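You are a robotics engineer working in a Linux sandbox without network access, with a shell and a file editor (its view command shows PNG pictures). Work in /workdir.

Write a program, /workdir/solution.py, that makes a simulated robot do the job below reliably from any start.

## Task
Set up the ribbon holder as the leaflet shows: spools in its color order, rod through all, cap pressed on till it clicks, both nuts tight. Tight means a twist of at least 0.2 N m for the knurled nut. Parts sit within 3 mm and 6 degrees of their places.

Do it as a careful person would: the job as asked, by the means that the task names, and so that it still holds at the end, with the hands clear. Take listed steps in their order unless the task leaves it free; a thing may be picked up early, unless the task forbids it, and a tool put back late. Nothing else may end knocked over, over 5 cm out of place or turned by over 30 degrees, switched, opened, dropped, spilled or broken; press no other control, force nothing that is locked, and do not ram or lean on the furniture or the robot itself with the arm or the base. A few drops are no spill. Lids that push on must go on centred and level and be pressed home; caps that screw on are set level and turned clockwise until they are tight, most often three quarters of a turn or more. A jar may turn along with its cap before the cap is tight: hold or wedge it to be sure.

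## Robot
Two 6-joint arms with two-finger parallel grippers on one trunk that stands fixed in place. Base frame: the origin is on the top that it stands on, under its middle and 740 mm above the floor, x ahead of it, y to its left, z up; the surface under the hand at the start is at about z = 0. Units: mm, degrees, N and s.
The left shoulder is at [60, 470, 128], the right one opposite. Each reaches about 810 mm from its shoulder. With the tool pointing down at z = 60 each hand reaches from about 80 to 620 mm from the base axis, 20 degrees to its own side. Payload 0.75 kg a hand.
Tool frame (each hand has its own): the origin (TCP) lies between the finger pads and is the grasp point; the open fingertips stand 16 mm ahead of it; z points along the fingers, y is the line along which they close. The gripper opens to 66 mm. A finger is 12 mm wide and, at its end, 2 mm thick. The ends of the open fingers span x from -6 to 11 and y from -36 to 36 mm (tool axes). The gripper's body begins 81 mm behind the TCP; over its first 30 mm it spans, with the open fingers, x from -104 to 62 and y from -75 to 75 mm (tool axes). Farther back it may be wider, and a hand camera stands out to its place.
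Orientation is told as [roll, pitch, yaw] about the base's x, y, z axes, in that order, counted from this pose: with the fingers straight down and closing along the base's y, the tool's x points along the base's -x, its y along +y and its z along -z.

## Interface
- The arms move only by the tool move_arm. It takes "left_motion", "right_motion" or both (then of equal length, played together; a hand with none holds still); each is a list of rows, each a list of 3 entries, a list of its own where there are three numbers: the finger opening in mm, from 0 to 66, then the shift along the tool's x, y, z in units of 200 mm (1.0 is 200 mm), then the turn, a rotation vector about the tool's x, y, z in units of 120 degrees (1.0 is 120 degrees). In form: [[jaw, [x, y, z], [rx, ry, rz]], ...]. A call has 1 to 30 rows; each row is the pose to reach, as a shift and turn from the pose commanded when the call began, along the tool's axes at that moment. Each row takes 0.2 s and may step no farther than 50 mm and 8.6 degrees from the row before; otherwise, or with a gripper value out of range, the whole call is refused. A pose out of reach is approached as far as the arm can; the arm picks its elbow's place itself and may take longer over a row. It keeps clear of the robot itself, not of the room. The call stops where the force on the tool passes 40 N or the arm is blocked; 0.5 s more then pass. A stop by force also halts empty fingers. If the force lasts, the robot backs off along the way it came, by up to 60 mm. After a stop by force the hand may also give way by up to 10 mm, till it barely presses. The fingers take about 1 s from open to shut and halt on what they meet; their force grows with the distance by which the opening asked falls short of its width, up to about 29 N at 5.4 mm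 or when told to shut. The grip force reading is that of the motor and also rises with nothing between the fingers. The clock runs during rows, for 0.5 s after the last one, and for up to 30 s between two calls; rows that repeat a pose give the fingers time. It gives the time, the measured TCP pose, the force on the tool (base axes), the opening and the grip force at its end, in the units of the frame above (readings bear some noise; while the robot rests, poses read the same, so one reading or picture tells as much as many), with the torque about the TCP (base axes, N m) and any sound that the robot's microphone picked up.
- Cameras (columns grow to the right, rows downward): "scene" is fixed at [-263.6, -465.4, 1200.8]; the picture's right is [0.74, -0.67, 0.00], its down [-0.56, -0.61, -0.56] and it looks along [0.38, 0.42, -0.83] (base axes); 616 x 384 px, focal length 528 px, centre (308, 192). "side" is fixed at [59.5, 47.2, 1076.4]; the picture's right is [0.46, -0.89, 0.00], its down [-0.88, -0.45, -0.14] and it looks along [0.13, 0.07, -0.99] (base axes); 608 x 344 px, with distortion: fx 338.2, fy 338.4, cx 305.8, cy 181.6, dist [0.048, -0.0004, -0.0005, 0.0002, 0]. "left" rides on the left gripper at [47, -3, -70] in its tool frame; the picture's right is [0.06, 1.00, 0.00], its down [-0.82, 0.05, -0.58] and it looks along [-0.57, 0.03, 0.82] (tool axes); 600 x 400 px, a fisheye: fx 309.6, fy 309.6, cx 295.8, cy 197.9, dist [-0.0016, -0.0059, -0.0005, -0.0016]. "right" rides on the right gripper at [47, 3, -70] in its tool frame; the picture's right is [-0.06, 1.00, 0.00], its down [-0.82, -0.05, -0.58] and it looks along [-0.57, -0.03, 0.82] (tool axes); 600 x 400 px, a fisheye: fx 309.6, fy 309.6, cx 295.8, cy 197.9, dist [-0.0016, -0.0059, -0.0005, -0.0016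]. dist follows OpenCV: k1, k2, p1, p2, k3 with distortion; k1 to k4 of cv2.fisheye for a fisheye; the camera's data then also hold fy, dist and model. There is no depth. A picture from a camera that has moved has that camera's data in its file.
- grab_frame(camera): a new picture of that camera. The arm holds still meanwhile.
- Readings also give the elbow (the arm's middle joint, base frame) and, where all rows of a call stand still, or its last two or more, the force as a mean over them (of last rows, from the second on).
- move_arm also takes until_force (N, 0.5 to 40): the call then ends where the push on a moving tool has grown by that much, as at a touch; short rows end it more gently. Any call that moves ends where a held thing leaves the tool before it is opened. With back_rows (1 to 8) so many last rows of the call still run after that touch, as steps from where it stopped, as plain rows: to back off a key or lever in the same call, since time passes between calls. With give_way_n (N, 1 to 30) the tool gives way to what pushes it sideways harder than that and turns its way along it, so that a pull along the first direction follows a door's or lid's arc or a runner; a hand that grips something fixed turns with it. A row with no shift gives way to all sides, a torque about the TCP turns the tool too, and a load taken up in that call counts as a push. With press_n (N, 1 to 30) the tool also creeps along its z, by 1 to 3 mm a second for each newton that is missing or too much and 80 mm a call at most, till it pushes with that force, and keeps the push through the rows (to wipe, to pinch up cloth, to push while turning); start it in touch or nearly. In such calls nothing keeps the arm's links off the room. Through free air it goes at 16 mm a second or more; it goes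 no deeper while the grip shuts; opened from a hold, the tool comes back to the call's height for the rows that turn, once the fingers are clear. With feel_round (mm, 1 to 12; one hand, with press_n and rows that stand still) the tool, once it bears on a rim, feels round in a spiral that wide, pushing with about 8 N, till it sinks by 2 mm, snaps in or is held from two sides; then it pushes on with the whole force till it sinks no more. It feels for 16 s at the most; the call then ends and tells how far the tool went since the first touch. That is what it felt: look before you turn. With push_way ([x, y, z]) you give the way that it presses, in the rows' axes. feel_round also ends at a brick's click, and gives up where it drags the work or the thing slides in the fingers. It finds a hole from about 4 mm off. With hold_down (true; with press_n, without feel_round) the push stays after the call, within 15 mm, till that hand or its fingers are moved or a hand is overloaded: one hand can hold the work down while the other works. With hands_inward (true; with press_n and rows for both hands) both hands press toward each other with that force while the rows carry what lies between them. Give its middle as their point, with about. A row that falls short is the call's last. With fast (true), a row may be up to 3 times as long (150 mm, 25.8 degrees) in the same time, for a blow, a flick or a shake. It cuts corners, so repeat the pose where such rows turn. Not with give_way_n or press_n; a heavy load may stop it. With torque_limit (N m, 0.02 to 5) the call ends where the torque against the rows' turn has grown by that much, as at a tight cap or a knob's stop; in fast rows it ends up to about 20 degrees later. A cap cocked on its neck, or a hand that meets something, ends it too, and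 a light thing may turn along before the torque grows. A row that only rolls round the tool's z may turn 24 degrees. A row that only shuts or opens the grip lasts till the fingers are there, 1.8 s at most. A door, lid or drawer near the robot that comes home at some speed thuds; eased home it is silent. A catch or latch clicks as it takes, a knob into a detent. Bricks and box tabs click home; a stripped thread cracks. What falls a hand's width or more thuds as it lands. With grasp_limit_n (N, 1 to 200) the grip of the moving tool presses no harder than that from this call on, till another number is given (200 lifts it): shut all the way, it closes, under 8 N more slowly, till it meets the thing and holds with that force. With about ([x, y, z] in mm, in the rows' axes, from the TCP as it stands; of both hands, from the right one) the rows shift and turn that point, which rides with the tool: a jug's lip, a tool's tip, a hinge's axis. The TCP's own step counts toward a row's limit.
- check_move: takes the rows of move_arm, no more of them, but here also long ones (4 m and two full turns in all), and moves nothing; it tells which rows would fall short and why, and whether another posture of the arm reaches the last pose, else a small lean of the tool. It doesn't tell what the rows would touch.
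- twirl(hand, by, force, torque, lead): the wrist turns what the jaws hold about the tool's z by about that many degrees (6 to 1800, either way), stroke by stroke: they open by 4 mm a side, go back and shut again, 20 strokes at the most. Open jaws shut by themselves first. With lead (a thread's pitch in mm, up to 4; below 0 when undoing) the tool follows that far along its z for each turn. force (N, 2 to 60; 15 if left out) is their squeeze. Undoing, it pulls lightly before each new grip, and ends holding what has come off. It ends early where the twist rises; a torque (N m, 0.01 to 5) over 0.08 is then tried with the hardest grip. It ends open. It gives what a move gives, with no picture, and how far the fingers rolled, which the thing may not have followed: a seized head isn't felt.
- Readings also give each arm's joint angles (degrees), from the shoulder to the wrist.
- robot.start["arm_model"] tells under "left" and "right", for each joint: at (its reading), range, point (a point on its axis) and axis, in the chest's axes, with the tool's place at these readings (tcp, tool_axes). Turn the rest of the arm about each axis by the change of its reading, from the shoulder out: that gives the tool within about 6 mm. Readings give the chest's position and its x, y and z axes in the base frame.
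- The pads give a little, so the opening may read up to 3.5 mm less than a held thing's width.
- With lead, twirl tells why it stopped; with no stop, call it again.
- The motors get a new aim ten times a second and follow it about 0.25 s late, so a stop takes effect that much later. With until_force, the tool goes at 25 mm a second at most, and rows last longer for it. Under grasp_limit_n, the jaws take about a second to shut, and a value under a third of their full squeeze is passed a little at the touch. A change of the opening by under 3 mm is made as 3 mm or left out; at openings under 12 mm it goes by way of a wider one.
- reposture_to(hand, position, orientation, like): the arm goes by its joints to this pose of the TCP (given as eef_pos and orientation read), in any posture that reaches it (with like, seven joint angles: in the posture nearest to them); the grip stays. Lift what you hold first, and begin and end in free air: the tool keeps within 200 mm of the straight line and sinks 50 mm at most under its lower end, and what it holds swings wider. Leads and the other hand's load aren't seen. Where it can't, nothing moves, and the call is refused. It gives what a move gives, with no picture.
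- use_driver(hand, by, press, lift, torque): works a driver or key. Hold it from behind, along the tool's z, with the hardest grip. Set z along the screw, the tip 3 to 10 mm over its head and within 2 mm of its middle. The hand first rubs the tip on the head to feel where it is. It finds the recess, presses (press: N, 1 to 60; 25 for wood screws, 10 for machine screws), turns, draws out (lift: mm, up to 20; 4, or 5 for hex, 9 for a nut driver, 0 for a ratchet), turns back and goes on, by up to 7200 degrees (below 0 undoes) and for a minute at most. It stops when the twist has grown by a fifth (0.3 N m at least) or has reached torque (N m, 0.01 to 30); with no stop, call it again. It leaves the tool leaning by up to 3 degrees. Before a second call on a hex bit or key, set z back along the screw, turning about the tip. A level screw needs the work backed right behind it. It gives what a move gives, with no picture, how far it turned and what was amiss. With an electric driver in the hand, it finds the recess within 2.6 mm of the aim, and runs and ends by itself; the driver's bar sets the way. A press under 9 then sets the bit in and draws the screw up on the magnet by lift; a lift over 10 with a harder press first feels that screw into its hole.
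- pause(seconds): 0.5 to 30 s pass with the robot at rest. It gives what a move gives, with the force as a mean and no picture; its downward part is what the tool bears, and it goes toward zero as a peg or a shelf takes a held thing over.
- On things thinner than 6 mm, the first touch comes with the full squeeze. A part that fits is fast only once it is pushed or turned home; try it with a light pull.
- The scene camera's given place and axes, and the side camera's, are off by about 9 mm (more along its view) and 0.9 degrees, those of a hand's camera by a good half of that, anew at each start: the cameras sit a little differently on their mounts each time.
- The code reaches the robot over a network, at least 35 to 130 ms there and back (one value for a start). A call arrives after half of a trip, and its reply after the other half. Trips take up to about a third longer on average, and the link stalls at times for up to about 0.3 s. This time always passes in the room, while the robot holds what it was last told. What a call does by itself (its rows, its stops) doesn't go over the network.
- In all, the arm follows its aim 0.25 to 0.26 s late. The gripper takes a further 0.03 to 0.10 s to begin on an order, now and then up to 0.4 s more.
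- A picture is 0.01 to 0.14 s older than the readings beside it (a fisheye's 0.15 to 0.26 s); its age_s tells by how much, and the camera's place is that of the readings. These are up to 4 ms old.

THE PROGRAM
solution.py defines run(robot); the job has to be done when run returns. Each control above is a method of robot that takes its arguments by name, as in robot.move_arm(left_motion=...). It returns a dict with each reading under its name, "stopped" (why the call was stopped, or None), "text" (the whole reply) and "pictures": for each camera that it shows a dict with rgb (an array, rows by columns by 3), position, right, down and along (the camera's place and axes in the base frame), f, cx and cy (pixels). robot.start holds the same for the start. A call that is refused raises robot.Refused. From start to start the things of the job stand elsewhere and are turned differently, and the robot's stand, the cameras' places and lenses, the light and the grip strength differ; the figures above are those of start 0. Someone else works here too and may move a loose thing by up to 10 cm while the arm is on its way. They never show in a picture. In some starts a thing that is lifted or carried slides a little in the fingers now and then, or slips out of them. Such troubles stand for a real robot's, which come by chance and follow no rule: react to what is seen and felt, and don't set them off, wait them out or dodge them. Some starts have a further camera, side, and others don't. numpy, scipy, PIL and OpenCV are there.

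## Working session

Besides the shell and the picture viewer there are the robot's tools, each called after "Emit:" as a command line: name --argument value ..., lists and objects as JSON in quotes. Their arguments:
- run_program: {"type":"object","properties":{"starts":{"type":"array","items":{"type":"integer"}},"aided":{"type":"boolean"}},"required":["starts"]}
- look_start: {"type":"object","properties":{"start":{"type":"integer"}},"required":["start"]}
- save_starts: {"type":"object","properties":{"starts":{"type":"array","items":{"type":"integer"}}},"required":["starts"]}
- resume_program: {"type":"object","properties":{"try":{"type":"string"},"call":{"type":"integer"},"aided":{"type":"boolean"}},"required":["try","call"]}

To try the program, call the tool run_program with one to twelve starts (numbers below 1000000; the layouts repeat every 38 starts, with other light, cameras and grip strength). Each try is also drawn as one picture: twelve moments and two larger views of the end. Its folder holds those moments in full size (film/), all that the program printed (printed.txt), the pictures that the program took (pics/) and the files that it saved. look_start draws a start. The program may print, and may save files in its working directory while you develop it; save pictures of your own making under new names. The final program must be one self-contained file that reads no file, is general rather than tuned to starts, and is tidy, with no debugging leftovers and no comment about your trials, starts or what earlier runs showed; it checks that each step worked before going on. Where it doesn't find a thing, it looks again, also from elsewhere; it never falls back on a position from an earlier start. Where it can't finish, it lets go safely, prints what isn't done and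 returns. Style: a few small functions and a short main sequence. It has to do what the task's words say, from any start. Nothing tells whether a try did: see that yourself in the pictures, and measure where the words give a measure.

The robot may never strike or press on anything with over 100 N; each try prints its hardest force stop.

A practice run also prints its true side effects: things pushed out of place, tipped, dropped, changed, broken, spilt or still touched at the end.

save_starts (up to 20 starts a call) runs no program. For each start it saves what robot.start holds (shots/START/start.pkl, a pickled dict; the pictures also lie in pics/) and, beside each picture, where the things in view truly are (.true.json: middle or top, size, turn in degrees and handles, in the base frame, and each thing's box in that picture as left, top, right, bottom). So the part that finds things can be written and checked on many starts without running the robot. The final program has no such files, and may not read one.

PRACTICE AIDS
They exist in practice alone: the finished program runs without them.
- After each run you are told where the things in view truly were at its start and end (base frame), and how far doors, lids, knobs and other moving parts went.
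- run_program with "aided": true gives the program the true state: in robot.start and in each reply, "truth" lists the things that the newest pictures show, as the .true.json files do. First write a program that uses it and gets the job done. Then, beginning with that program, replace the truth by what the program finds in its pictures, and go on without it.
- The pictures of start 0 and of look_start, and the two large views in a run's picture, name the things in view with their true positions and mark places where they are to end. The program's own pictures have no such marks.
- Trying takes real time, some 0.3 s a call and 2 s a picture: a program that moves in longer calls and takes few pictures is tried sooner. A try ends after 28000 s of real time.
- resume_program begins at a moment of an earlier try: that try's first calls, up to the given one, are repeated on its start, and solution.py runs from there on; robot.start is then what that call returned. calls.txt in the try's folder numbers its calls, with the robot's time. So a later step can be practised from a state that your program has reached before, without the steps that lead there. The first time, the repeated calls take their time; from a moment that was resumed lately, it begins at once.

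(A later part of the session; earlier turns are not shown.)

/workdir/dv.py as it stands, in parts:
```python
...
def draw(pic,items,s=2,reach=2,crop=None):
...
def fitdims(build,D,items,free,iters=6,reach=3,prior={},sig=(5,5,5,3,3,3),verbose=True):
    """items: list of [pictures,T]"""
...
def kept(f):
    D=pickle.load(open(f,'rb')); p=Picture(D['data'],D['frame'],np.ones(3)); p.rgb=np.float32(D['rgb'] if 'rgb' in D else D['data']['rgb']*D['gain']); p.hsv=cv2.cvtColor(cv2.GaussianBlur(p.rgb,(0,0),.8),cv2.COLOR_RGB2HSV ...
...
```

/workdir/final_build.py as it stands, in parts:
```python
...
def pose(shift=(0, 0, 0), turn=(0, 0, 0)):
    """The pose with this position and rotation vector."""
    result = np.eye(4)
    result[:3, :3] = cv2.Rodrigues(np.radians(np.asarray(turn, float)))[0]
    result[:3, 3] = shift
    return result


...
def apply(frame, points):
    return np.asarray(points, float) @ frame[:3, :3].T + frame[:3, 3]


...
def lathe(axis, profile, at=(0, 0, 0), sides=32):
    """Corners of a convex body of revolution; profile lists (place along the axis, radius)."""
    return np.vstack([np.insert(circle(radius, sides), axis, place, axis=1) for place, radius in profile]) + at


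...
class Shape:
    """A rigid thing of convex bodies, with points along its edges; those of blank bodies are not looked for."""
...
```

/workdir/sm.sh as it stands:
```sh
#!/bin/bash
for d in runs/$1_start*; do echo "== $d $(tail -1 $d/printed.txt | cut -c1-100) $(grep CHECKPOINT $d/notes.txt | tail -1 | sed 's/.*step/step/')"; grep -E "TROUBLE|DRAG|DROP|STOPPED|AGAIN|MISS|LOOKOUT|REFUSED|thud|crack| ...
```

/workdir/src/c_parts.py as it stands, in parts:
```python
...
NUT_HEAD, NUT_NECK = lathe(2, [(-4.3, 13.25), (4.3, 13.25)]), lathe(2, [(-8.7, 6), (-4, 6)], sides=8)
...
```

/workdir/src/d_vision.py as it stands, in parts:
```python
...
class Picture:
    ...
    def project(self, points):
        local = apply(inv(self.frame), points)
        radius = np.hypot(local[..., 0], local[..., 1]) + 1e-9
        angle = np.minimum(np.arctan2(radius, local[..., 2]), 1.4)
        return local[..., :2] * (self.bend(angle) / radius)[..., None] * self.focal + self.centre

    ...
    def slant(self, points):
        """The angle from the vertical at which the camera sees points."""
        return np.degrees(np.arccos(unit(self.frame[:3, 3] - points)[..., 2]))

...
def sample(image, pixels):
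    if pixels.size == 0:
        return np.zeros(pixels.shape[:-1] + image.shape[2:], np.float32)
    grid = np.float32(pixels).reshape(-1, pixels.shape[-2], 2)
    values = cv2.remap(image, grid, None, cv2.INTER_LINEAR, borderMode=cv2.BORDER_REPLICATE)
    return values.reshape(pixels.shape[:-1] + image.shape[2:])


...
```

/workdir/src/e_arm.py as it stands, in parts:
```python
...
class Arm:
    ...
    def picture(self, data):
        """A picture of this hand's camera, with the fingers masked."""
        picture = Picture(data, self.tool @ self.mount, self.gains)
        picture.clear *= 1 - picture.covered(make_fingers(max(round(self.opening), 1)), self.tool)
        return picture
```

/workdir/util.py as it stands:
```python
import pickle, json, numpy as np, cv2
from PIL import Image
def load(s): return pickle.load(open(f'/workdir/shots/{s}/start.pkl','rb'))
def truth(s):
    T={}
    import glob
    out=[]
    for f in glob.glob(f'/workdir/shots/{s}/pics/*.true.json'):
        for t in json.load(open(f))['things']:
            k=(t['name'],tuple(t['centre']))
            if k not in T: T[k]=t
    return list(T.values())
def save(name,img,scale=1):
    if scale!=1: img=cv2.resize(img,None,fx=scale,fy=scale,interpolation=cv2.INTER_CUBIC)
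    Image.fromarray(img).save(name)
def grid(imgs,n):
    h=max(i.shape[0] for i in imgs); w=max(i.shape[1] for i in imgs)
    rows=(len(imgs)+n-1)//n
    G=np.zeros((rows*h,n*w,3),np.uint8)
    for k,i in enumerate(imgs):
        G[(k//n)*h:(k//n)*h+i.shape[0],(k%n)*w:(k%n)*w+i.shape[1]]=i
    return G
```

Emit:
run_program --starts '[47,48,49,55,56,59,61,63,65,66]'

```text
start 47: the program ran to its end; ended at 1829 s after 1127 calls; force stops 0; side effects: none; picture: runs/048_start47/film.png
truly, at the start (base frame, mm): spool divider middle [235.0, 346.0, 27.0], turned -104.0 degrees; spool divider middle [227.0, 313.0, 27.0], turned -104.0 degrees; spool divider middle [219.0, 280.0, 27.0], turned -104.0 degrees; spool divider middle [211.0, 247.0, 27.0], turned -104.0 degrees; small ribbon spool middle [313.0, -300.0, 33.0], turned 173.0 degrees; small ribbon spool middle [332.0, -136.0, 33.0], turned 173.0 degrees; small ribbon spool middle [307.0, -355.0, 33.0], turned 173.0 degrees; small ribbon spool middle [325.0, -191.0, 33.0], turned 173.0 degrees; small ribbon spool middle [319.0, -246.0, 33.0], turned 173.0 degrees; spool rod middle [414.0, -109.0, 22.0], turned 177.0 degrees; guide bar middle [197.0, 60.0, 6.0], turned 125.0 degrees; rod cap middle [426.0, 323.0, 11.0], turned -173.0 degrees; knurled nut middle [224.0, 191.0, 7.0], turned 170.0 degrees; knurled nut middle [434.0, 240.0, 7.0], turned 125.0 degrees; leaflet middle [576.0, 108.0, 133.0], turned -91.0 degrees; divider block middle [223.0, 297.0, 8.0], turned -104.0 degrees
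truly, at the end (base frame, mm): spool divider middle [348.0, 167.0, 34.0], turned -90.0 degrees; spool divider middle [349.0, 129.0, 34.0], turned -90.0 degrees; spool divider middle [349.0, 91.0, 34.0], turned -90.0 degrees; spool divider middle [348.0, 53.0, 34.0], turned -90.0 degrees; small ribbon spool middle [349.0, 186.0, 40.0], turned -180.0 degrees; small ribbon spool middle [347.0, 147.0, 40.0], turned -180.0 degrees; small ribbon spool middle [349.0, 111.0, 40.0], turned 180.0 degrees; small ribbon spool middle [350.0, 72.0, 40.0], turned -180.0 degrees; small ribbon spool middle [348.0, 34.0, 40.0], turned -180.0 degrees; spool rod middle [347.0, 106.0, 39.0], turned -180.0 degrees; guide bar middle [270.0, 110.0, 25.0], turned 90.0 degrees; rod cap middle [347.0, 224.0, 39.0], turned 2.0 degrees; knurled nut middle [270.0, 192.0, 37.0], turned 100.0 degrees; knurled nut middle [270.0, 28.0, 37.0], turned 147.0 degrees; spool cradle middle [319.0, -246.0, 7.0], turned -96.0 degrees; divider block middle [223.0, 300.0, 8.0], turned -104.0 degrees
The ribbon holder is set up.

start 48: the program ran to its end; ended at 1640 s after 1037 calls; force stops 0; side effects: none; picture: runs/048_start48/film.png
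truly, at the start (base frame, mm): spool divider middle [246.0, 385.0, 27.0], turned -56.0 degrees; spool divider middle [265.0, 357.0, 27.0], turned -56.0 degrees; spool divider middle [284.0, 329.0, 27.0], turned -56.0 degrees; spool divider middle [303.0, 300.0, 27.0], turned -56.0 degrees; small ribbon spool middle [349.0, -272.0, 33.0], turned 179.0 degrees; small ribbon spool middle [353.0, -107.0, 33.0], turned 179.0 degrees; small ribbon spool middle [348.0, -327.0, 33.0], turned 179.0 degrees; small ribbon spool middle [352.0, -162.0, 33.0], turned 179.0 degrees; small ribbon spool middle [351.0, -217.0, 33.0], turned 179.0 degrees; spool rod middle [454.0, -190.0, 22.0], turned 178.0 degrees; guide bar middle [423.0, 43.0, 6.0], turned -85.0 degrees; rod cap middle [472.0, 247.0, 11.0], turned -152.0 degrees; knurled nut middle [231.0, 102.0, 7.0], turned -173.0 degrees; knurled nut middle [215.0, -21.0, 7.0], turned -145.0 degrees; divider block middle [275.0, 343.0, 8.0], turned -56.0 degrees; spool cradle middle [349.0, -217.0, 7.0], turned -91.0 degrees
truly, at the end (base frame, mm): spool divider middle [348.0, 167.0, 34.0], turned -90.0 degrees; spool divider middle [348.0, 129.0, 34.0], turned -90.0 degrees; spool divider middle [348.0, 91.0, 34.0], turned -90.0 degrees; spool divider middle [348.0, 53.0, 34.0], turned -90.0 degrees; small ribbon spool middle [350.0, 185.0, 40.0], turned 180.0 degrees; small ribbon spool middle [348.0, 147.0, 40.0], turned 180.0 degrees; small ribbon spool middle [349.0, 110.0, 40.0], turned -180.0 degrees; small ribbon spool middle [350.0, 71.0, 40.0], turned -180.0 degrees; small ribbon spool middle [350.0, 34.0, 40.0], turned -180.0 degrees; spool rod middle [347.0, 106.0, 39.0], turned -180.0 degrees; guide bar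 middle [271.0, 110.0, 25.0], turned -90.0 degrees; knurled nut middle [270.0, 192.0, 37.0], turned 85.0 degrees; knurled nut middle [270.0, 28.0, 37.0], turned 136.0 degrees; divider block middle [274.0, 343.0, 8.0], turned -56.0 degrees; spool cradle middle [350.0, -217.0, 7.0], turned -91.0 degrees; globe middle [268.0, -490.0, 45.0], turned -90.0 degrees
The ribbon holder is set up.

start 49: the program ran to its end; ended at 1371 s after 887 calls; force stops 0; side effects: none; picture: runs/048_start49/film.png
truly, at the start (base frame, mm): spool divider middle [250.0, 438.0, 27.0], turned -107.0 degrees; spool divider middle [240.0, 406.0, 27.0], turned -107.0 degrees; spool divider middle [230.0, 373.0, 27.0], turned -107.0 degrees; spool divider middle [220.0, 341.0, 27.0], turned -107.0 degrees; small ribbon spool middle [265.0, -166.0, 33.0], turned 170.0 degrees; small ribbon spool middle [294.0, -4.0, 33.0], turned 170.0 degrees; small ribbon spool middle [255.0, -220.0, 33.0], turned 170.0 degrees; small ribbon spool middle [284.0, -58.0, 33.0], turned 170.0 degrees; small ribbon spool middle [275.0, -112.0, 33.0], turned 170.0 degrees; spool rod middle [389.0, -144.0, 22.0], turned 170.0 degrees; guide bar middle [427.0, 346.0, 6.0], turned 84.0 degrees; rod cap middle [357.0, 366.0, 11.0], turned -149.0 degrees; knurled nut middle [428.0, 177.0, 7.0], turned -133.0 degrees; knurled nut middle [450.0, 576.0, 7.0], turned -169.0 degrees; spool cradle middle [273.0, -112.0, 7.0], turned -100.0 degrees; divider block middle [235.0, 390.0, 8.0], turned -107.0 degrees
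truly, at the end (base frame, mm): spool divider middle [348.0, 229.0, 34.0], turned -90.0 degrees; spool divider middle [348.0, 267.0, 34.0], turned -90.0 degrees; spool divider middle [348.0, 191.0, 34.0], turned -90.0 degrees; spool divider middle [348.0, 153.0, 34.0], turned -90.0 degrees; small ribbon spool middle [350.0, 286.0, 40.0], turned -180.0 degrees; small ribbon spool middle [350.0, 248.0, 40.0], turned -180.0 degrees; small ribbon spool middle [348.0, 210.0, 40.0], turned -180.0 degrees; small ribbon spool middle [350.0, 173.0, 40.0], turned 180.0 degrees; small ribbon spool middle [346.0, 134.0, 40.0], turned 0.0 degrees; spool rod middle [347.0, 206.0, 39.0], turned 180.0 degrees; guide bar middle [270.0, 210.0, 25.0], turned -90.0 degrees; rod cap middle [347.0, 324.0, 39.0], turned 179.0 degrees; knurled nut middle [270.0, 128.0, 37.0], turned -160.0 degrees; knurled nut middle [270.0, 292.0, 37.0], turned 80.0 degrees; globe middle [268.0, -390.0, 45.0], turned -90.0 degrees; divider block middle [235.0, 389.0, 8.0], turned -107.0 degrees
The ribbon holder is set up.

start 55: the program ran to its end; ended at 1525 s after 948 calls; force stops 0; side effects: none; picture: runs/048_start55/film.png
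truly, at the start (base frame, mm): spool divider middle [274.0, 386.0, 27.0], turned -80.0 degrees; spool divider middle [280.0, 353.0, 27.0], turned -80.0 degrees; spool divider middle [286.0, 319.0, 27.0], turned -80.0 degrees; spool divider middle [292.0, 286.0, 27.0], turned -80.0 degrees; small ribbon spool middle [289.0, -225.0, 33.0], turned 160.0 degrees; small ribbon spool middle [346.0, -70.0, 33.0], turned 160.0 degrees; small ribbon spool middle [270.0, -276.0, 33.0], turned 160.0 degrees; small ribbon spool middle [327.0, -122.0, 33.0], turned 160.0 degrees; small ribbon spool middle [308.0, -173.0, 33.0], turned 160.0 degrees; spool rod middle [430.0, -159.0, 22.0], turned 171.0 degrees; guide bar middle [447.0, 171.0, 6.0], turned -94.0 degrees; rod cap middle [374.0, 266.0, 11.0], turned -179.0 degrees; knurled nut middle [456.0, 371.0, 7.0], turned -24.0 degrees; knurled nut middle [169.0, 237.0, 7.0], turned -160.0 degrees; spool cradle middle [307.0, -173.0, 7.0], turned -110.0 degrees; rod rest middle [431.0, -162.0, 12.0], turned -99.0 degrees
truly, at the end (base frame, mm): spool divider middle [347.0, 167.0, 34.0], turned -90.0 degrees; spool divider middle [347.0, 129.0, 34.0], turned -90.0 degrees; spool divider middle [348.0, 91.0, 34.0], turned -90.0 degrees; spool divider middle [348.0, 53.0, 34.0], turned -90.0 degrees; small ribbon spool middle [348.0, 186.0, 40.0], turned 180.0 degrees; small ribbon spool middle [349.0, 148.0, 40.0], turned -180.0 degrees; small ribbon spool middle [350.0, 109.0, 40.0], turned 180.0 degrees; small ribbon spool middle [348.0, 73.0, 40.0], turned -180.0 degrees; small ribbon spool middle [350.0, 34.0, 40.0], turned 180.0 degrees; spool rod middle [348.0, 106.0, 39.0], turned 180.0 degrees; guide bar middle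 [271.0, 110.0, 25.0], turned -90.0 degrees; rod cap middle [348.0, 224.0, 39.0], turned 4.0 degrees; knurled nut middle [270.0, 28.0, 37.0], turned -113.0 degrees; knurled nut middle [270.0, 192.0, 37.0], turned 117.0 degrees; divider block middle [281.0, 339.0, 8.0], turned -81.0 degrees; spool cradle middle [308.0, -173.0, 7.0], turned -111.0 degrees
The ribbon holder is set up.

start 56: the program ran to its end; ended at 5864 s after 4885 calls; force stops 0; side effects: none; picture: runs/048_start56/film.png
truly, at the start (base frame, mm): spool divider middle [206.0, 286.0, 27.0], turned -84.0 degrees; spool divider middle [210.0, 253.0, 27.0], turned -84.0 degrees; spool divider middle [213.0, 219.0, 27.0], turned -84.0 degrees; spool divider middle [214.0, 185.0, 27.0], turned -84.0 degrees; small ribbon spool middle [337.0, -250.0, 33.0], turned -155.0 degrees; small ribbon spool middle [267.0, -100.0, 33.0], turned -155.0 degrees; small ribbon spool middle [360.0, -300.0, 33.0], turned -155.0 degrees; small ribbon spool middle [290.0, -150.0, 33.0], turned -155.0 degrees; small ribbon spool middle [313.0, -200.0, 33.0], turned -155.0 degrees; spool rod middle [436.0, -163.0, 22.0], turned 176.0 degrees; guide bar middle [431.0, 93.0, 6.0], turned -75.0 degrees; rod cap middle [482.0, 276.0, 11.0], turned -172.0 degrees; knurled nut middle [571.0, 358.0, 7.0], turned -32.0 degrees; knurled nut middle [406.0, 248.0, 7.0], turned 90.0 degrees; spool cradle middle [312.0, -201.0, 7.0], turned -65.0 degrees; rod rest middle [436.0, -165.0, 12.0], turned -94.0 degrees
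truly, at the end (base frame, mm): spool divider middle [348.0, 167.0, 34.0], turned -90.0 degrees; spool divider middle [348.0, 129.0, 34.0], turned -90.0 degrees; spool divider middle [348.0, 91.0, 34.0], turned -90.0 degrees; spool divider middle [348.0, 53.0, 34.0], turned -90.0 degrees; small ribbon spool middle [346.0, 186.0, 40.0], turned -180.0 degrees; small ribbon spool middle [348.0, 147.0, 40.0], turned -180.0 degrees; small ribbon spool middle [350.0, 109.0, 40.0], turned 180.0 degrees; small ribbon spool middle [349.0, 73.0, 40.0], turned 180.0 degrees; small ribbon spool middle [350.0, 34.0, 40.0], turned 180.0 degrees; spool rod middle [348.0, 106.0, 39.0], turned 180.0 degrees; guide bar middle [271.0, 111.0, 26.0], turned -90.0 degrees; rod cap middle [348.0, 224.0, 39.0], turned 1.0 degrees; knurled nut middle [270.0, 28.0, 38.0], turned 37.0 degrees; knurled nut middle [406.0, 248.0, 7.0], turned 90.0 degrees; spool cradle middle [313.0, -200.0, 7.0], turned -65.0 degrees; globe middle [268.0, -490.0, 45.0], turned -90.0 degrees
Stopped because the nut does not get tight. Not installed: nut, nut.

start 59: the program ran to its end; ended at 1616 s after 1084 calls; force stops 0; side effects: none; picture: runs/048_start59/film.png
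truly, at the start (base frame, mm): spool divider middle [218.0, 387.0, 27.0], turned -73.0 degrees; spool divider middle [227.0, 354.0, 27.0], turned -73.0 degrees; spool divider middle [237.0, 322.0, 27.0], turned -73.0 degrees; spool divider middle [247.0, 289.0, 27.0], turned -73.0 degrees; small ribbon spool middle [130.0, -144.0, 33.0], turned 163.0 degrees; small ribbon spool middle [179.0, 13.0, 33.0], turned 163.0 degrees; small ribbon spool middle [113.0, -197.0, 33.0], turned 163.0 degrees; small ribbon spool middle [162.0, -39.0, 33.0], turned 163.0 degrees; small ribbon spool middle [146.0, -92.0, 33.0], turned 163.0 degrees; spool rod middle [425.0, -201.0, 22.0], turned 173.0 degrees; guide bar middle [291.0, -187.0, 6.0], turned -67.0 degrees; rod cap middle [417.0, 294.0, 11.0], turned -170.0 degrees; knurled nut middle [138.0, 254.0, 7.0], turned 179.0 degrees; knurled nut middle [293.0, -18.0, 7.0], turned -109.0 degrees; spool cradle middle [145.0, -91.0, 7.0], turned -107.0 degrees; divider block middle [232.0, 338.0, 8.0], turned -73.0 degrees
truly, at the end (base frame, mm): spool divider middle [348.0, 167.0, 34.0], turned -90.0 degrees; spool divider middle [348.0, 129.0, 34.0], turned -90.0 degrees; spool divider middle [347.0, 91.0, 34.0], turned -90.0 degrees; spool divider middle [348.0, 53.0, 34.0], turned -90.0 degrees; small ribbon spool middle [350.0, 186.0, 40.0], turned 0.0 degrees; small ribbon spool middle [350.0, 147.0, 40.0], turned 180.0 degrees; small ribbon spool middle [350.0, 110.0, 40.0], turned 0.0 degrees; small ribbon spool middle [350.0, 72.0, 40.0], turned -180.0 degrees; small ribbon spool middle [349.0, 34.0, 40.0], turned -180.0 degrees; spool rod middle [347.0, 106.0, 39.0], turned 180.0 degrees; guide bar middle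 [270.0, 110.0, 25.0], turned 90.0 degrees; rod cap middle [348.0, 224.0, 39.0], turned 174.0 degrees; knurled nut middle [270.0, 192.0, 37.0], turned 101.0 degrees; knurled nut middle [270.0, 28.0, 37.0], turned 54.0 degrees; divider block middle [232.0, 341.0, 8.0], turned -73.0 degrees; globe middle [268.0, -490.0, 45.0], turned -90.0 degrees
The ribbon holder is set up.

start 61: the program ran to its end; ended at 1949 s after 1206 calls; force stops 0; side effects: none; picture: runs/048_start61/film.png
truly, at the start (base frame, mm): spool divider middle [296.0, 395.0, 27.0], turned -92.0 degrees; spool divider middle [294.0, 361.0, 27.0], turned -92.0 degrees; spool divider middle [293.0, 327.0, 27.0], turned -92.0 degrees; spool divider middle [292.0, 293.0, 27.0], turned -92.0 degrees; small ribbon spool middle [165.0, -138.0, 33.0], turned 180.0 degrees; small ribbon spool middle [166.0, 27.0, 33.0], turned 180.0 degrees; small ribbon spool middle [165.0, -193.0, 33.0], turned 180.0 degrees; small ribbon spool middle [166.0, -28.0, 33.0], turned 180.0 degrees; small ribbon spool middle [165.0, -83.0, 33.0], turned 180.0 degrees; spool rod middle [350.0, -234.0, 22.0], turned -152.0 degrees; guide bar middle [124.0, 120.0, 6.0], turned 2.0 degrees; rod cap middle [453.0, 311.0, 11.0], turned -143.0 degrees; knurled nut middle [151.0, 203.0, 7.0], turned -134.0 degrees; knurled nut middle [225.0, 286.0, 7.0], turned -165.0 degrees; spool cradle middle [164.0, -83.0, 7.0], turned -90.0 degrees; divider block middle [294.0, 344.0, 8.0], turned -92.0 degrees
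truly, at the end (base frame, mm): spool divider middle [349.0, 167.0, 34.0], turned -90.0 degrees; spool divider middle [348.0, 129.0, 34.0], turned -90.0 degrees; spool divider middle [348.0, 91.0, 34.0], turned -90.0 degrees; spool divider middle [349.0, 53.0, 34.0], turned -90.0 degrees; small ribbon spool middle [349.0, 185.0, 40.0], turned -180.0 degrees; small ribbon spool middle [350.0, 149.0, 40.0], turned 180.0 degrees; small ribbon spool middle [349.0, 109.0, 40.0], turned -180.0 degrees; small ribbon spool middle [348.0, 72.0, 40.0], turned -180.0 degrees; small ribbon spool middle [350.0, 34.0, 40.0], turned 0.0 degrees; spool rod middle [348.0, 106.0, 39.0], turned 180.0 degrees; guide bar middle [271.0, 111.0, 25.0], turned -90.0 degrees; rod cap middle [348.0, 224.0, 39.0], turned 1.0 degrees; knurled nut middle [270.0, 28.0, 37.0], turned 150.0 degrees; knurled nut middle [270.0, 192.0, 37.0], turned 154.0 degrees; divider block middle [294.0, 347.0, 8.0], turned -92.0 degrees; rod rest middle [351.0, -236.0, 12.0], turned -62.0 degrees
The ribbon holder is set up.

start 63: the program ran to its end; ended at 1493 s after 925 calls; force stops 0; side effects: none; picture: runs/048_start63/film.png
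truly, at the start (base frame, mm): spool divider middle [179.0, 322.0, 27.0], turned -92.0 degrees; spool divider middle [178.0, 288.0, 27.0], turned -92.0 degrees; spool divider middle [177.0, 254.0, 27.0], turned -92.0 degrees; spool divider middle [175.0, 221.0, 27.0], turned -92.0 degrees; small ribbon spool middle [270.0, -275.0, 33.0], turned 149.0 degrees; small ribbon spool middle [356.0, -135.0, 33.0], turned 149.0 degrees; small ribbon spool middle [241.0, -322.0, 33.0], turned 149.0 degrees; small ribbon spool middle [327.0, -181.0, 33.0], turned 149.0 degrees; small ribbon spool middle [298.0, -228.0, 33.0], turned 149.0 degrees; spool rod middle [433.0, -181.0, 22.0], turned 177.0 degrees; guide bar middle [437.0, 81.0, 6.0], turned 102.0 degrees; rod cap middle [269.0, 273.0, 11.0], turned -170.0 degrees; knurled nut middle [555.0, 404.0, 7.0], turned -95.0 degrees; knurled nut middle [171.0, 134.0, 7.0], turned -1.0 degrees; leaflet middle [585.0, -67.0, 133.0], turned -91.0 degrees; rod rest middle [434.0, -183.0, 12.0], turned -93.0 degrees
truly, at the end (base frame, mm): spool divider middle [348.0, 167.0, 34.0], turned -90.0 degrees; spool divider middle [347.0, 129.0, 34.0], turned -90.0 degrees; spool divider middle [347.0, 91.0, 34.0], turned -90.0 degrees; spool divider middle [348.0, 53.0, 34.0], turned -89.0 degrees; small ribbon spool middle [349.0, 185.0, 40.0], turned 180.0 degrees; small ribbon spool middle [348.0, 147.0, 40.0], turned -180.0 degrees; small ribbon spool middle [350.0, 109.0, 40.0], turned 180.0 degrees; small ribbon spool middle [349.0, 72.0, 40.0], turned -180.0 degrees; small ribbon spool middle [350.0, 33.0, 40.0], turned 180.0 degrees; spool rod middle [348.0, 106.0, 39.0], turned 180.0 degrees; guide bar middle [271.0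, 110.0, 25.0], turned 90.0 degrees; rod cap middle [348.0, 224.0, 39.0], turned 0.0 degrees; knurled nut middle [270.0, 28.0, 37.0], turned -176.0 degrees; knurled nut middle [270.0, 192.0, 37.0], turned -8.0 degrees; spool cradle middle [298.0, -228.0, 7.0], turned -121.0 degrees; globe middle [268.0, -490.0, 45.0], turned -90.0 degrees
The ribbon holder is set up.

start 65: the program ran to its end; ended at 1454 s after 911 calls; force stops 0; side effects: none; picture: runs/048_start65/film.png
truly, at the start (base frame, mm): spool divider middle [163.0, 378.0, 27.0], turned -54.0 degrees; spool divider middle [183.0, 350.0, 27.0], turned -54.0 degrees; spool divider middle [203.0, 323.0, 27.0], turned -54.0 degrees; spool divider middle [223.0, 295.0, 27.0], turned -54.0 degrees; small ribbon spool middle [176.0, -222.0, 33.0], turned 153.0 degrees; small ribbon spool middle [252.0, -76.0, 33.0], turned 153.0 degrees; small ribbon spool middle [150.0, -271.0, 33.0], turned 153.0 degrees; small ribbon spool middle [226.0, -125.0, 33.0], turned 153.0 degrees; small ribbon spool middle [201.0, -173.0, 33.0], turned 153.0 degrees; spool rod middle [368.0, -172.0, 22.0], turned 171.0 degrees; guide bar middle [436.0, 179.0, 6.0], turned -101.0 degrees; rod cap middle [294.0, 323.0, 11.0], turned -166.0 degrees; knurled nut middle [318.0, 271.0, 7.0], turned -144.0 degrees; knurled nut middle [339.0, 365.0, 7.0], turned 170.0 degrees; globe collar middle [418.0, -495.0, 8.0], turned -90.0 degrees; globe middle [268.0, -490.0, 45.0], turned -90.0 degrees
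truly, at the end (base frame, mm): spool divider middle [348.0, 167.0, 34.0], turned -90.0 degrees; spool divider middle [348.0, 129.0, 34.0], turned -90.0 degrees; spool divider middle [348.0, 91.0, 34.0], turned -90.0 degrees; spool divider middle [348.0, 53.0, 34.0], turned -90.0 degrees; small ribbon spool middle [348.0, 186.0, 40.0], turned 180.0 degrees; small ribbon spool middle [350.0, 149.0, 40.0], turned -180.0 degrees; small ribbon spool middle [350.0, 110.0, 40.0], turned -180.0 degrees; small ribbon spool middle [348.0, 72.0, 40.0], turned 180.0 degrees; small ribbon spool middle [350.0, 34.0, 40.0], turned 180.0 degrees; spool rod middle [348.0, 106.0, 39.0], turned 180.0 degrees; guide bar middle [270.0, 109.0, 25.0], turned 90.0 degrees; rod cap middle [348.0, 224.0, 39.0], turned 1.0 degrees; knurled nut middle [270.0, 28.0, 37.0], turned 139.0 degrees; knurled nut middle [270.0, 192.0, 37.0], turned 90.0 degrees; divider block middle [212.0, 311.0, 8.0], turned -55.0 degrees; globe middle [268.0, -490.0, 45.0], turned -90.0 degrees
The ribbon holder is set up.

start 66: the program ran to its end; ended at 1381 s after 881 calls; force stops 0; side effects: none; picture: runs/048_start66/film.png
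truly, at the start (base frame, mm): spool divider middle [258.0, 413.0, 27.0], turned -64.0 degrees; spool divider middle [273.0, 383.0, 27.0], turned -64.0 degrees; spool divider middle [288.0, 352.0, 27.0], turned -64.0 degrees; spool divider middle [303.0, 322.0, 27.0], turned -64.0 degrees; small ribbon spool middle [176.0, -135.0, 33.0], turned 176.0 degrees; small ribbon spool middle [187.0, 29.0, 33.0], turned 176.0 degrees; small ribbon spool middle [172.0, -190.0, 33.0], turned 176.0 degrees; small ribbon spool middle [183.0, -26.0, 33.0], turned 176.0 degrees; small ribbon spool middle [179.0, -80.0, 33.0], turned 176.0 degrees; spool rod middle [467.0, -225.0, 22.0], turned -179.0 degrees; guide bar middle [433.0, 46.0, 6.0], turned 111.0 degrees; rod cap middle [373.0, 304.0, 11.0], turned -147.0 degrees; knurled nut middle [556.0, 353.0, 7.0], turned 117.0 degrees; knurled nut middle [88.0, 157.0, 7.0], turned 35.0 degrees; spool cradle middle [178.0, -80.0, 7.0], turned -94.0 degrees; divider block middle [281.0, 367.0, 8.0], turned -64.0 degrees
truly, at the end (base frame, mm): spool divider middle [347.0, 167.0, 34.0], turned -90.0 degrees; spool divider middle [348.0, 129.0, 34.0], turned -90.0 degrees; spool divider middle [348.0, 91.0, 34.0], turned -90.0 degrees; spool divider middle [348.0, 53.0, 34.0], turned -90.0 degrees; small ribbon spool middle [348.0, 186.0, 40.0], turned 180.0 degrees; small ribbon spool middle [350.0, 147.0, 40.0], turned 180.0 degrees; small ribbon spool middle [350.0, 110.0, 40.0], turned -180.0 degrees; small ribbon spool middle [350.0, 72.0, 40.0], turned 180.0 degrees; small ribbon spool middle [350.0, 35.0, 40.0], turned 180.0 degrees; spool rod middle [348.0, 106.0, 39.0], turned 180.0 degrees; guide bar middle [270.0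, 110.0, 25.0], turned 90.0 degrees; rod cap middle [348.0, 224.0, 39.0], turned 0.0 degrees; knurled nut middle [270.0, 28.0, 37.0], turned -8.0 degrees; knurled nut middle [270.0, 192.0, 37.0], turned 16.0 degrees; divider block middle [279.0, 370.0, 8.0], turned -65.0 degrees; globe middle [268.0, -490.0, 45.0], turned -90.0 degrees
The ribbon holder is set up.
```

```bash
cd /workdir; ./sm.sh 048 150 10 | grep -v laid
```

```text
== runs/048_start47 The ribbon holder is set up. step': 14} real 2670 clock 1786.7
 374 AGAIN
 616 TROUBLE the nut is not where it was
== runs/048_start48 The ribbon holder is set up. step': 14} real 2413 clock 1599.3
 568 TROUBLE the fingers missed the guide bar
== runs/048_start49 The ribbon holder is set up. step': 14} real 2009 clock 1332.3
== runs/048_start55 The ribbon holder is set up. step': 14} real 2277 clock 1484.5
== runs/048_start56 Stopped because the nut does not get tight. Not installed: nut, nut. step': 12} real 1771 clock 1057.3
 612   TEXT move_arm heard: thud
 612 STOPPED left stopped in row 9 (left hand): the held thing left the tool; the commanded pose is now the measured one
 612 DROP nut 0.0 25.5 [ 131.8  143.6  120.3  -55.  -171.2   -0. ]
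 612 TROUBLE the nut slipped out of the fingers
1382 TROUBLE the nut does not get tight
== runs/048_start59 The ribbon holder is set up. step': 14} real 2438 clock 1575.8
 549 STOPPED right stopped in row 6 (right hand): the held thing left the tool; the commanded pose is now the measured one
 549 DROP nut 0.0 25.4 [ -53.4 -135.9   47.8  -82.9 -139.2  -14.2]
 549 TROUBLE the nut slipped out of the fingers
== runs/048_start61 The ribbon holder is set up. step': 14} real 2731 clock 1891.5
 302 AGAIN
 553 TROUBLE the blue spool does not go in
1186 AGAIN
== runs/048_start63 The ribbon holder is set up. step': 14} real 2227 clock 1453.7
== runs/048_start65 The ribbon holder is set up. step': 14} real 2209 clock 1412.8
== runs/048_start66 The ribbon holder is set up. step': 14} real 2002 clock 1338.0
 260 AGAIN
```

```bash
cd /workdir; grep -v refused runs/048_start56/notes.txt | awk '$1>=600 && $1<=860' | grep -v "holder " | cut -c1-150 | head -60; ls runs/048_start56 | grep -E "k0(6[0-9][0-9]|7[0-2][0-9])_[^u]*jpg" | tr '\n' ' '; echo; grep -v refused runs/048_start59/notes.txt | awk '$1>=538 && $1<=640' | grep -v "holder " | cut -c1-150 | head -30
```

```text
 601   check guide bar 0.99 143 [0.2 1.2 0.8] [ 0.  -0.2 -0.2]
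 601 CHECKPOINT {'order': ['red', 'orange', 'yellow', 'green', 'blue'], 'step': 12} real 1771 clock 1057.3
 602 approach nut left cost 4 [225.  247.3  17.2  17.6 179.1   0. ]
 606   seen 0.64 [0.3 0.6 0.1] [0. 0. 0.]
 607   run up 1 [1.1 0.1 0. ]
 609   closed 25.5 [-0.3  0.5  2.  -0.  -0.1 -0. ] [-5.4  1.9 -0.1] 33.6
 609   aside [0. 0. 0.]
 612   TEXT move_arm heard: thud
 612   TEXT move_arm stopped in row 9 (left hand): the held thing left the tool; the commanded pose is now the measured one
 612 STOPPED left stopped in row 9 (left hand): the held thing left the tool; the commanded pose is now the measured one
 612 DROP nut 0.0 25.5 [ 131.8  143.6  120.3  -55.  -171.2   -0. ]
 612 TROUBLE the nut slipped out of the fingers
 624   check nut 0.0 0 [0. 0. 0.] [-0. -0.  0.]
 684 find nut [(0.55, [111, 130, 5, 7]), (0.54, [57, 138, 7, 2])]
 687 approach nut left cost 18 [ 113.5  130.5   16.    10.8 -179.7   -0. ]
 691   seen 0.52 [-0.1  0.4 -0.8] [-0. -0. -0.]
 692   run up 1 [-0.6  0.5 -0.9]
 694   closed 25.8 [-1.4 -0.6 -0.   0.2 -0.3  0.1] [-3.1  2.3  0.7] 32.8
 694   aside [0. 0. 0.]
 699   sight 0.76 45 [ 0.6 -0.1  0.2 -0.  -0.1  0. ] 
 700   run up 1 [ 0.3  0.3 -0.1]
 701   going -1.5 [-0.1  0.8 -2.8  0.2  0.1 -0.2] [0.  0.3 1.7]
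 706   check nut 0.85 56 [-0.2  1.7 -4.5] [ 0.8  0.2 -0.1]
 710   run up 1 [ 0.  -0.8  0.1]
 712   nut 0.77 57 [-0.2  0.2 -2.9]
 749   twists [np.float64(0.08)]
 752   run up 1 [ 0.1 -0.3  0.4]
 754   nut 0.77 57 [-0.5  0.4 -2.9]
 791   twists [np.float64(0.08), np.float64(0.06)]
 794   run up 1 [-0.1  0.2 -0.5]
 796   nut 0.78 58 [-0.1  0.2 -3.2]
 833   twists [np.float64(0.08), np.float64(0.06), np.float64(0.07)]
 836   run up 1 [-0.1  0.5 -0.8]
 838   nut 0.74 55 [-0.4  0.4 -3. ]
k0601_check.jpg k0606_seen.jpg k0624_check.jpg k0691_seen.jpg k0699_sight.jpg k0706_check.jpg 
 540   check guide bar 1.0 116 [0.3 0.2 0.3] [-0.4 -0.3  0.1]
 540 CHECKPOINT {'order': ['red', 'orange', 'yellow', 'green', 'blue'], 'step': 12} real 1387 clock 861.2
 541 approach nut right cost 152 [ -51.9 -135.6   18.9  -82.8 -139.4  -14.6]
 545   seen 0.98 [-0.4  0.1 -0.6] [-0.  0. -0.]
 546   run up 1 [ 0.1 -0.1 -0.8]
 548   closed 25.4 [ 0.   0.9  0.4 -0.3  0.1 -0.2] [-1.6 -2.1  0.7] 22.7
 548   aside [0. 0. 0.]
 549   TEXT move_arm stopped in row 6 (right hand): the held thing left the tool; the commanded pose is now the measured one
 549 STOPPED right stopped in row 6 (right hand): the held thing left the tool; the commanded pose is now the measured one
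 549 DROP nut 0.0 25.4 [ -53.4 -135.9   47.8  -82.9 -139.2  -14.2]
 549 TROUBLE the nut slipped out of the fingers
 559   check nut 0.0 0 [-0.  0.  0.] [-0. -0. -0.]
 620 find nut [(0.66, [-61, -129, 7, 2]), (0.35, [-210, 144, 7, -1])]
 621 approach nut right cost 150 [ -56.3 -136.4   18.9  -78.2 -141.8  -13.8]
 625   seen 0.97 [ 0.2 -1.  -0.8] [-0.  0. -0.]
 626   run up 1 [-0.   0.6 -0.1]
 628   closed 25.4 [-0.4  1.6 -0.4 -0.3  0.1 -0.2] [-2.4 -3.2 -1.1] 22.3
 628   aside [0. 0. 0.]
 633   sight 0.87 45 [ 0.5 -0.4 -1.2  0.3 -0.8 -0.1] 
 635   laid [-0.   2.3  0.2  0.5 -0.2  0.2] [-0.6  1.5  7.3]
 639 approach nut right cost 4 [ -65.6 -173.3   18.6  -90.   155.4    0.6]
```

```bash
cd /workdir && python - <<'E'
from util import *
from PIL import Image
ims=[]
for k in ('k0606_seen','k0691_seen','k0699_sight','k0706_check'):
    im=np.array(Image.open(f'runs/048_start56/{k}.jpg').convert('RGB'))[120:520,380:820]; ims.append(im)
save('v/a.png',grid(ims,4),0.85)
E
```

```text
(no output)
```

View /workdir/v/a.png

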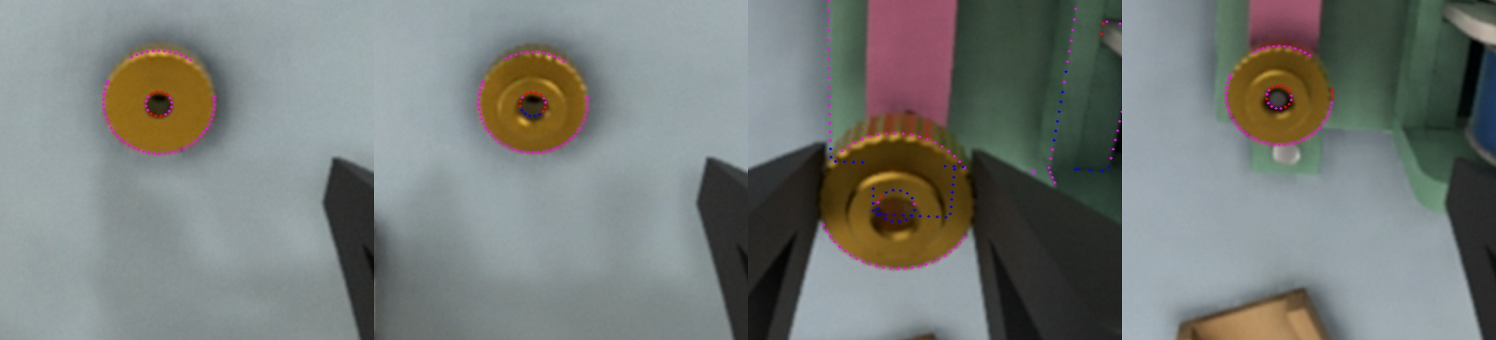

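```bash
cd /workdir && cat > t83.py <<'E'
from dv import *
def build(D):
    return Shape('brass',[lathe(2,[(3.8,13.25),(4.3,13.25)]),lathe(2,[(4.2,D['r']),(4.3+D['h'],D['r'])])],[(2,1,(0,0,4.3+D['h']),D['hole'])],[NUT_HEAD-Z*.1],1)
items=[]
fs=['runs/048_start56/k0691_seen.pkl','runs/048_start56/k0699_sight.pkl']+sorted(glob.glob('runs/048_start56/k*_check.pkl'))[-6:]
for f in fs:
    p,fr=kept(f); items.append([[p],fr[0],(1,1,2,.3,.3,.3)])
for r in (6.5,7.5):
    D=fitdims(build,dict(r=r,h=4.4,hole=3.3),items,['r','h','hole'],reach=4)
ims=[]
for (p,),T,_ in items[:4]:
    c=p.project(T[:3,3]); ims.append(draw(p,[(build(D),T)],4,2,(int(c[0])-45,int(c[1])-45,int(c[0])+45,int(c[1])+45)))
save('v/a.png',grid(ims,4),1)
E
python t83.py; cat util.py | head -30
```

```text
{'r': 7.46, 'h': 2.52, 'hole': 3.35} share 0.802 rms 0.39 last step 0.187
{'r': 7.73, 'h': 2.38, 'hole': 3.35} share 0.874 rms 0.346 last step 0.103
import pickle, json, numpy as np, cv2
from PIL import Image
def load(s): return pickle.load(open(f'/workdir/shots/{s}/start.pkl','rb'))
def truth(s):
    T={}
    import glob
    out=[]
    for f in glob.glob(f'/workdir/shots/{s}/pics/*.true.json'):
        for t in json.load(open(f))['things']:
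            k=(t['name'],tuple(t['centre']))
            if k not in T: T[k]=t
    return list(T.values())
def save(name,img,scale=1):
    if scale!=1: img=cv2.resize(img,None,fx=scale,fy=scale,interpolation=cv2.INTER_CUBIC)
    Image.fromarray(img).save(name)
def grid(imgs,n):
    h=max(i.shape[0] for i in imgs); w=max(i.shape[1] for i in imgs)
    rows=(len(imgs)+n-1)//n
    G=np.zeros((rows*h,n*w,3),np.uint8)
    for k,i in enumerate(imgs):
        G[(k//n)*h:(k//n)*h+i.shape[0],(k%n)*w:(k%n)*w+i.shape[1]]=i
    return G
```

View /workdir/v/a.png

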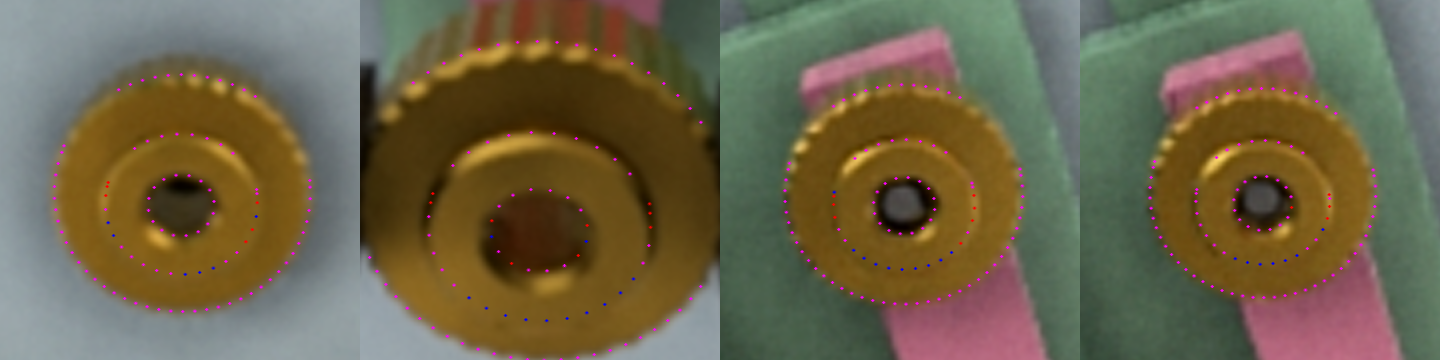

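```bash
cd /workdir && python - <<'E'
from util import *
print([t for t in truth(3) if 'nut' in t['name']][0])
E
cat > t84.py <<'E'
from dv import *
import re
def relief(picture, face):
    spokes = np.array([lathe(2, [(0, radius)]) for radius in np.arange(5.6, 9.7, 0.8)])
    shades = sample(picture.hsv[..., 2], picture.project(apply(face, spokes)))
    return np.abs(np.diff(shades, axis=0)).max(0).mean() / shades.mean()
res=[]
for f in sorted(glob.glob('runs/04[1478]_start*/notes.txt')):
    d=f[:-9]; cur=None
    for l in open(f):
        m=re.search(r'approach (\w+)',l)
        if m: cur=m.group(1)
        if ' seen ' in l and cur=='nut':
            p,fr=kept(d+'k%04d_seen.pkl'%int(l.split()[0])); res.append((round(relief(p,fr[0]@pose(Z*4.3)),3),d[5:-1],l.split()[0],l.split()[2],round(float(p.slant(fr[0][:3,3])))))
res.sort(); print(len(res),res[:2],res[len(res)//2]); print(*res[-8:],sep='\n')
for f in sorted(glob.glob('runs/048_start56/k*_check.pkl'))[-7:]:
    p,fr=kept(f); print(f,round(relief(p,fr[0]@pose(Z*4.3)),3))
E
python t84.py
```

```text
{'name': 'knurled nut', 'centre': [426.0, 310.0, 7.0], 'size': [27.0, 27.0, 13.0], 'yaw': -45.0, 'tilt': 0, 'foot_top_z': [0.0, 13.0], 'box': [185, 97, 196, 108]}
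84 [(np.float32(0.008), '044_start40', '613', '0.7', 20), (np.float32(0.008), '047_start60', '583', '0.99', 3)] (np.float32(0.015), '041_start31', '612', '0.51', 22)
(np.float32(0.021), '047_start79', '760', '0.71', 18)
(np.float32(0.021), '048_start59', '545', '0.98', 4)
(np.float32(0.022), '041_start32', '629', '0.58', 21)
(np.float32(0.022), '044_start57', '646', '0.68', 18)
(np.float32(0.022), '048_start59', '643', '0.58', 21)
(np.float32(0.022), '048_start66', '539', '0.65', 20)
(np.float32(0.023), '048_start66', '690', '0.62', 20)
(np.float32(0.121), '048_start56', '691', '0.52', 20)
runs/048_start56/k2783_check.pkl 0.175
runs/048_start56/k2785_check.pkl 0.15
runs/048_start56/k2799_check.pkl 0.17
runs/048_start56/k3484_check.pkl 0.167
runs/048_start56/k3486_check.pkl 0.167
runs/048_start56/k4175_check.pkl 0.154
runs/048_start56/k4177_check.pkl 0.154
```

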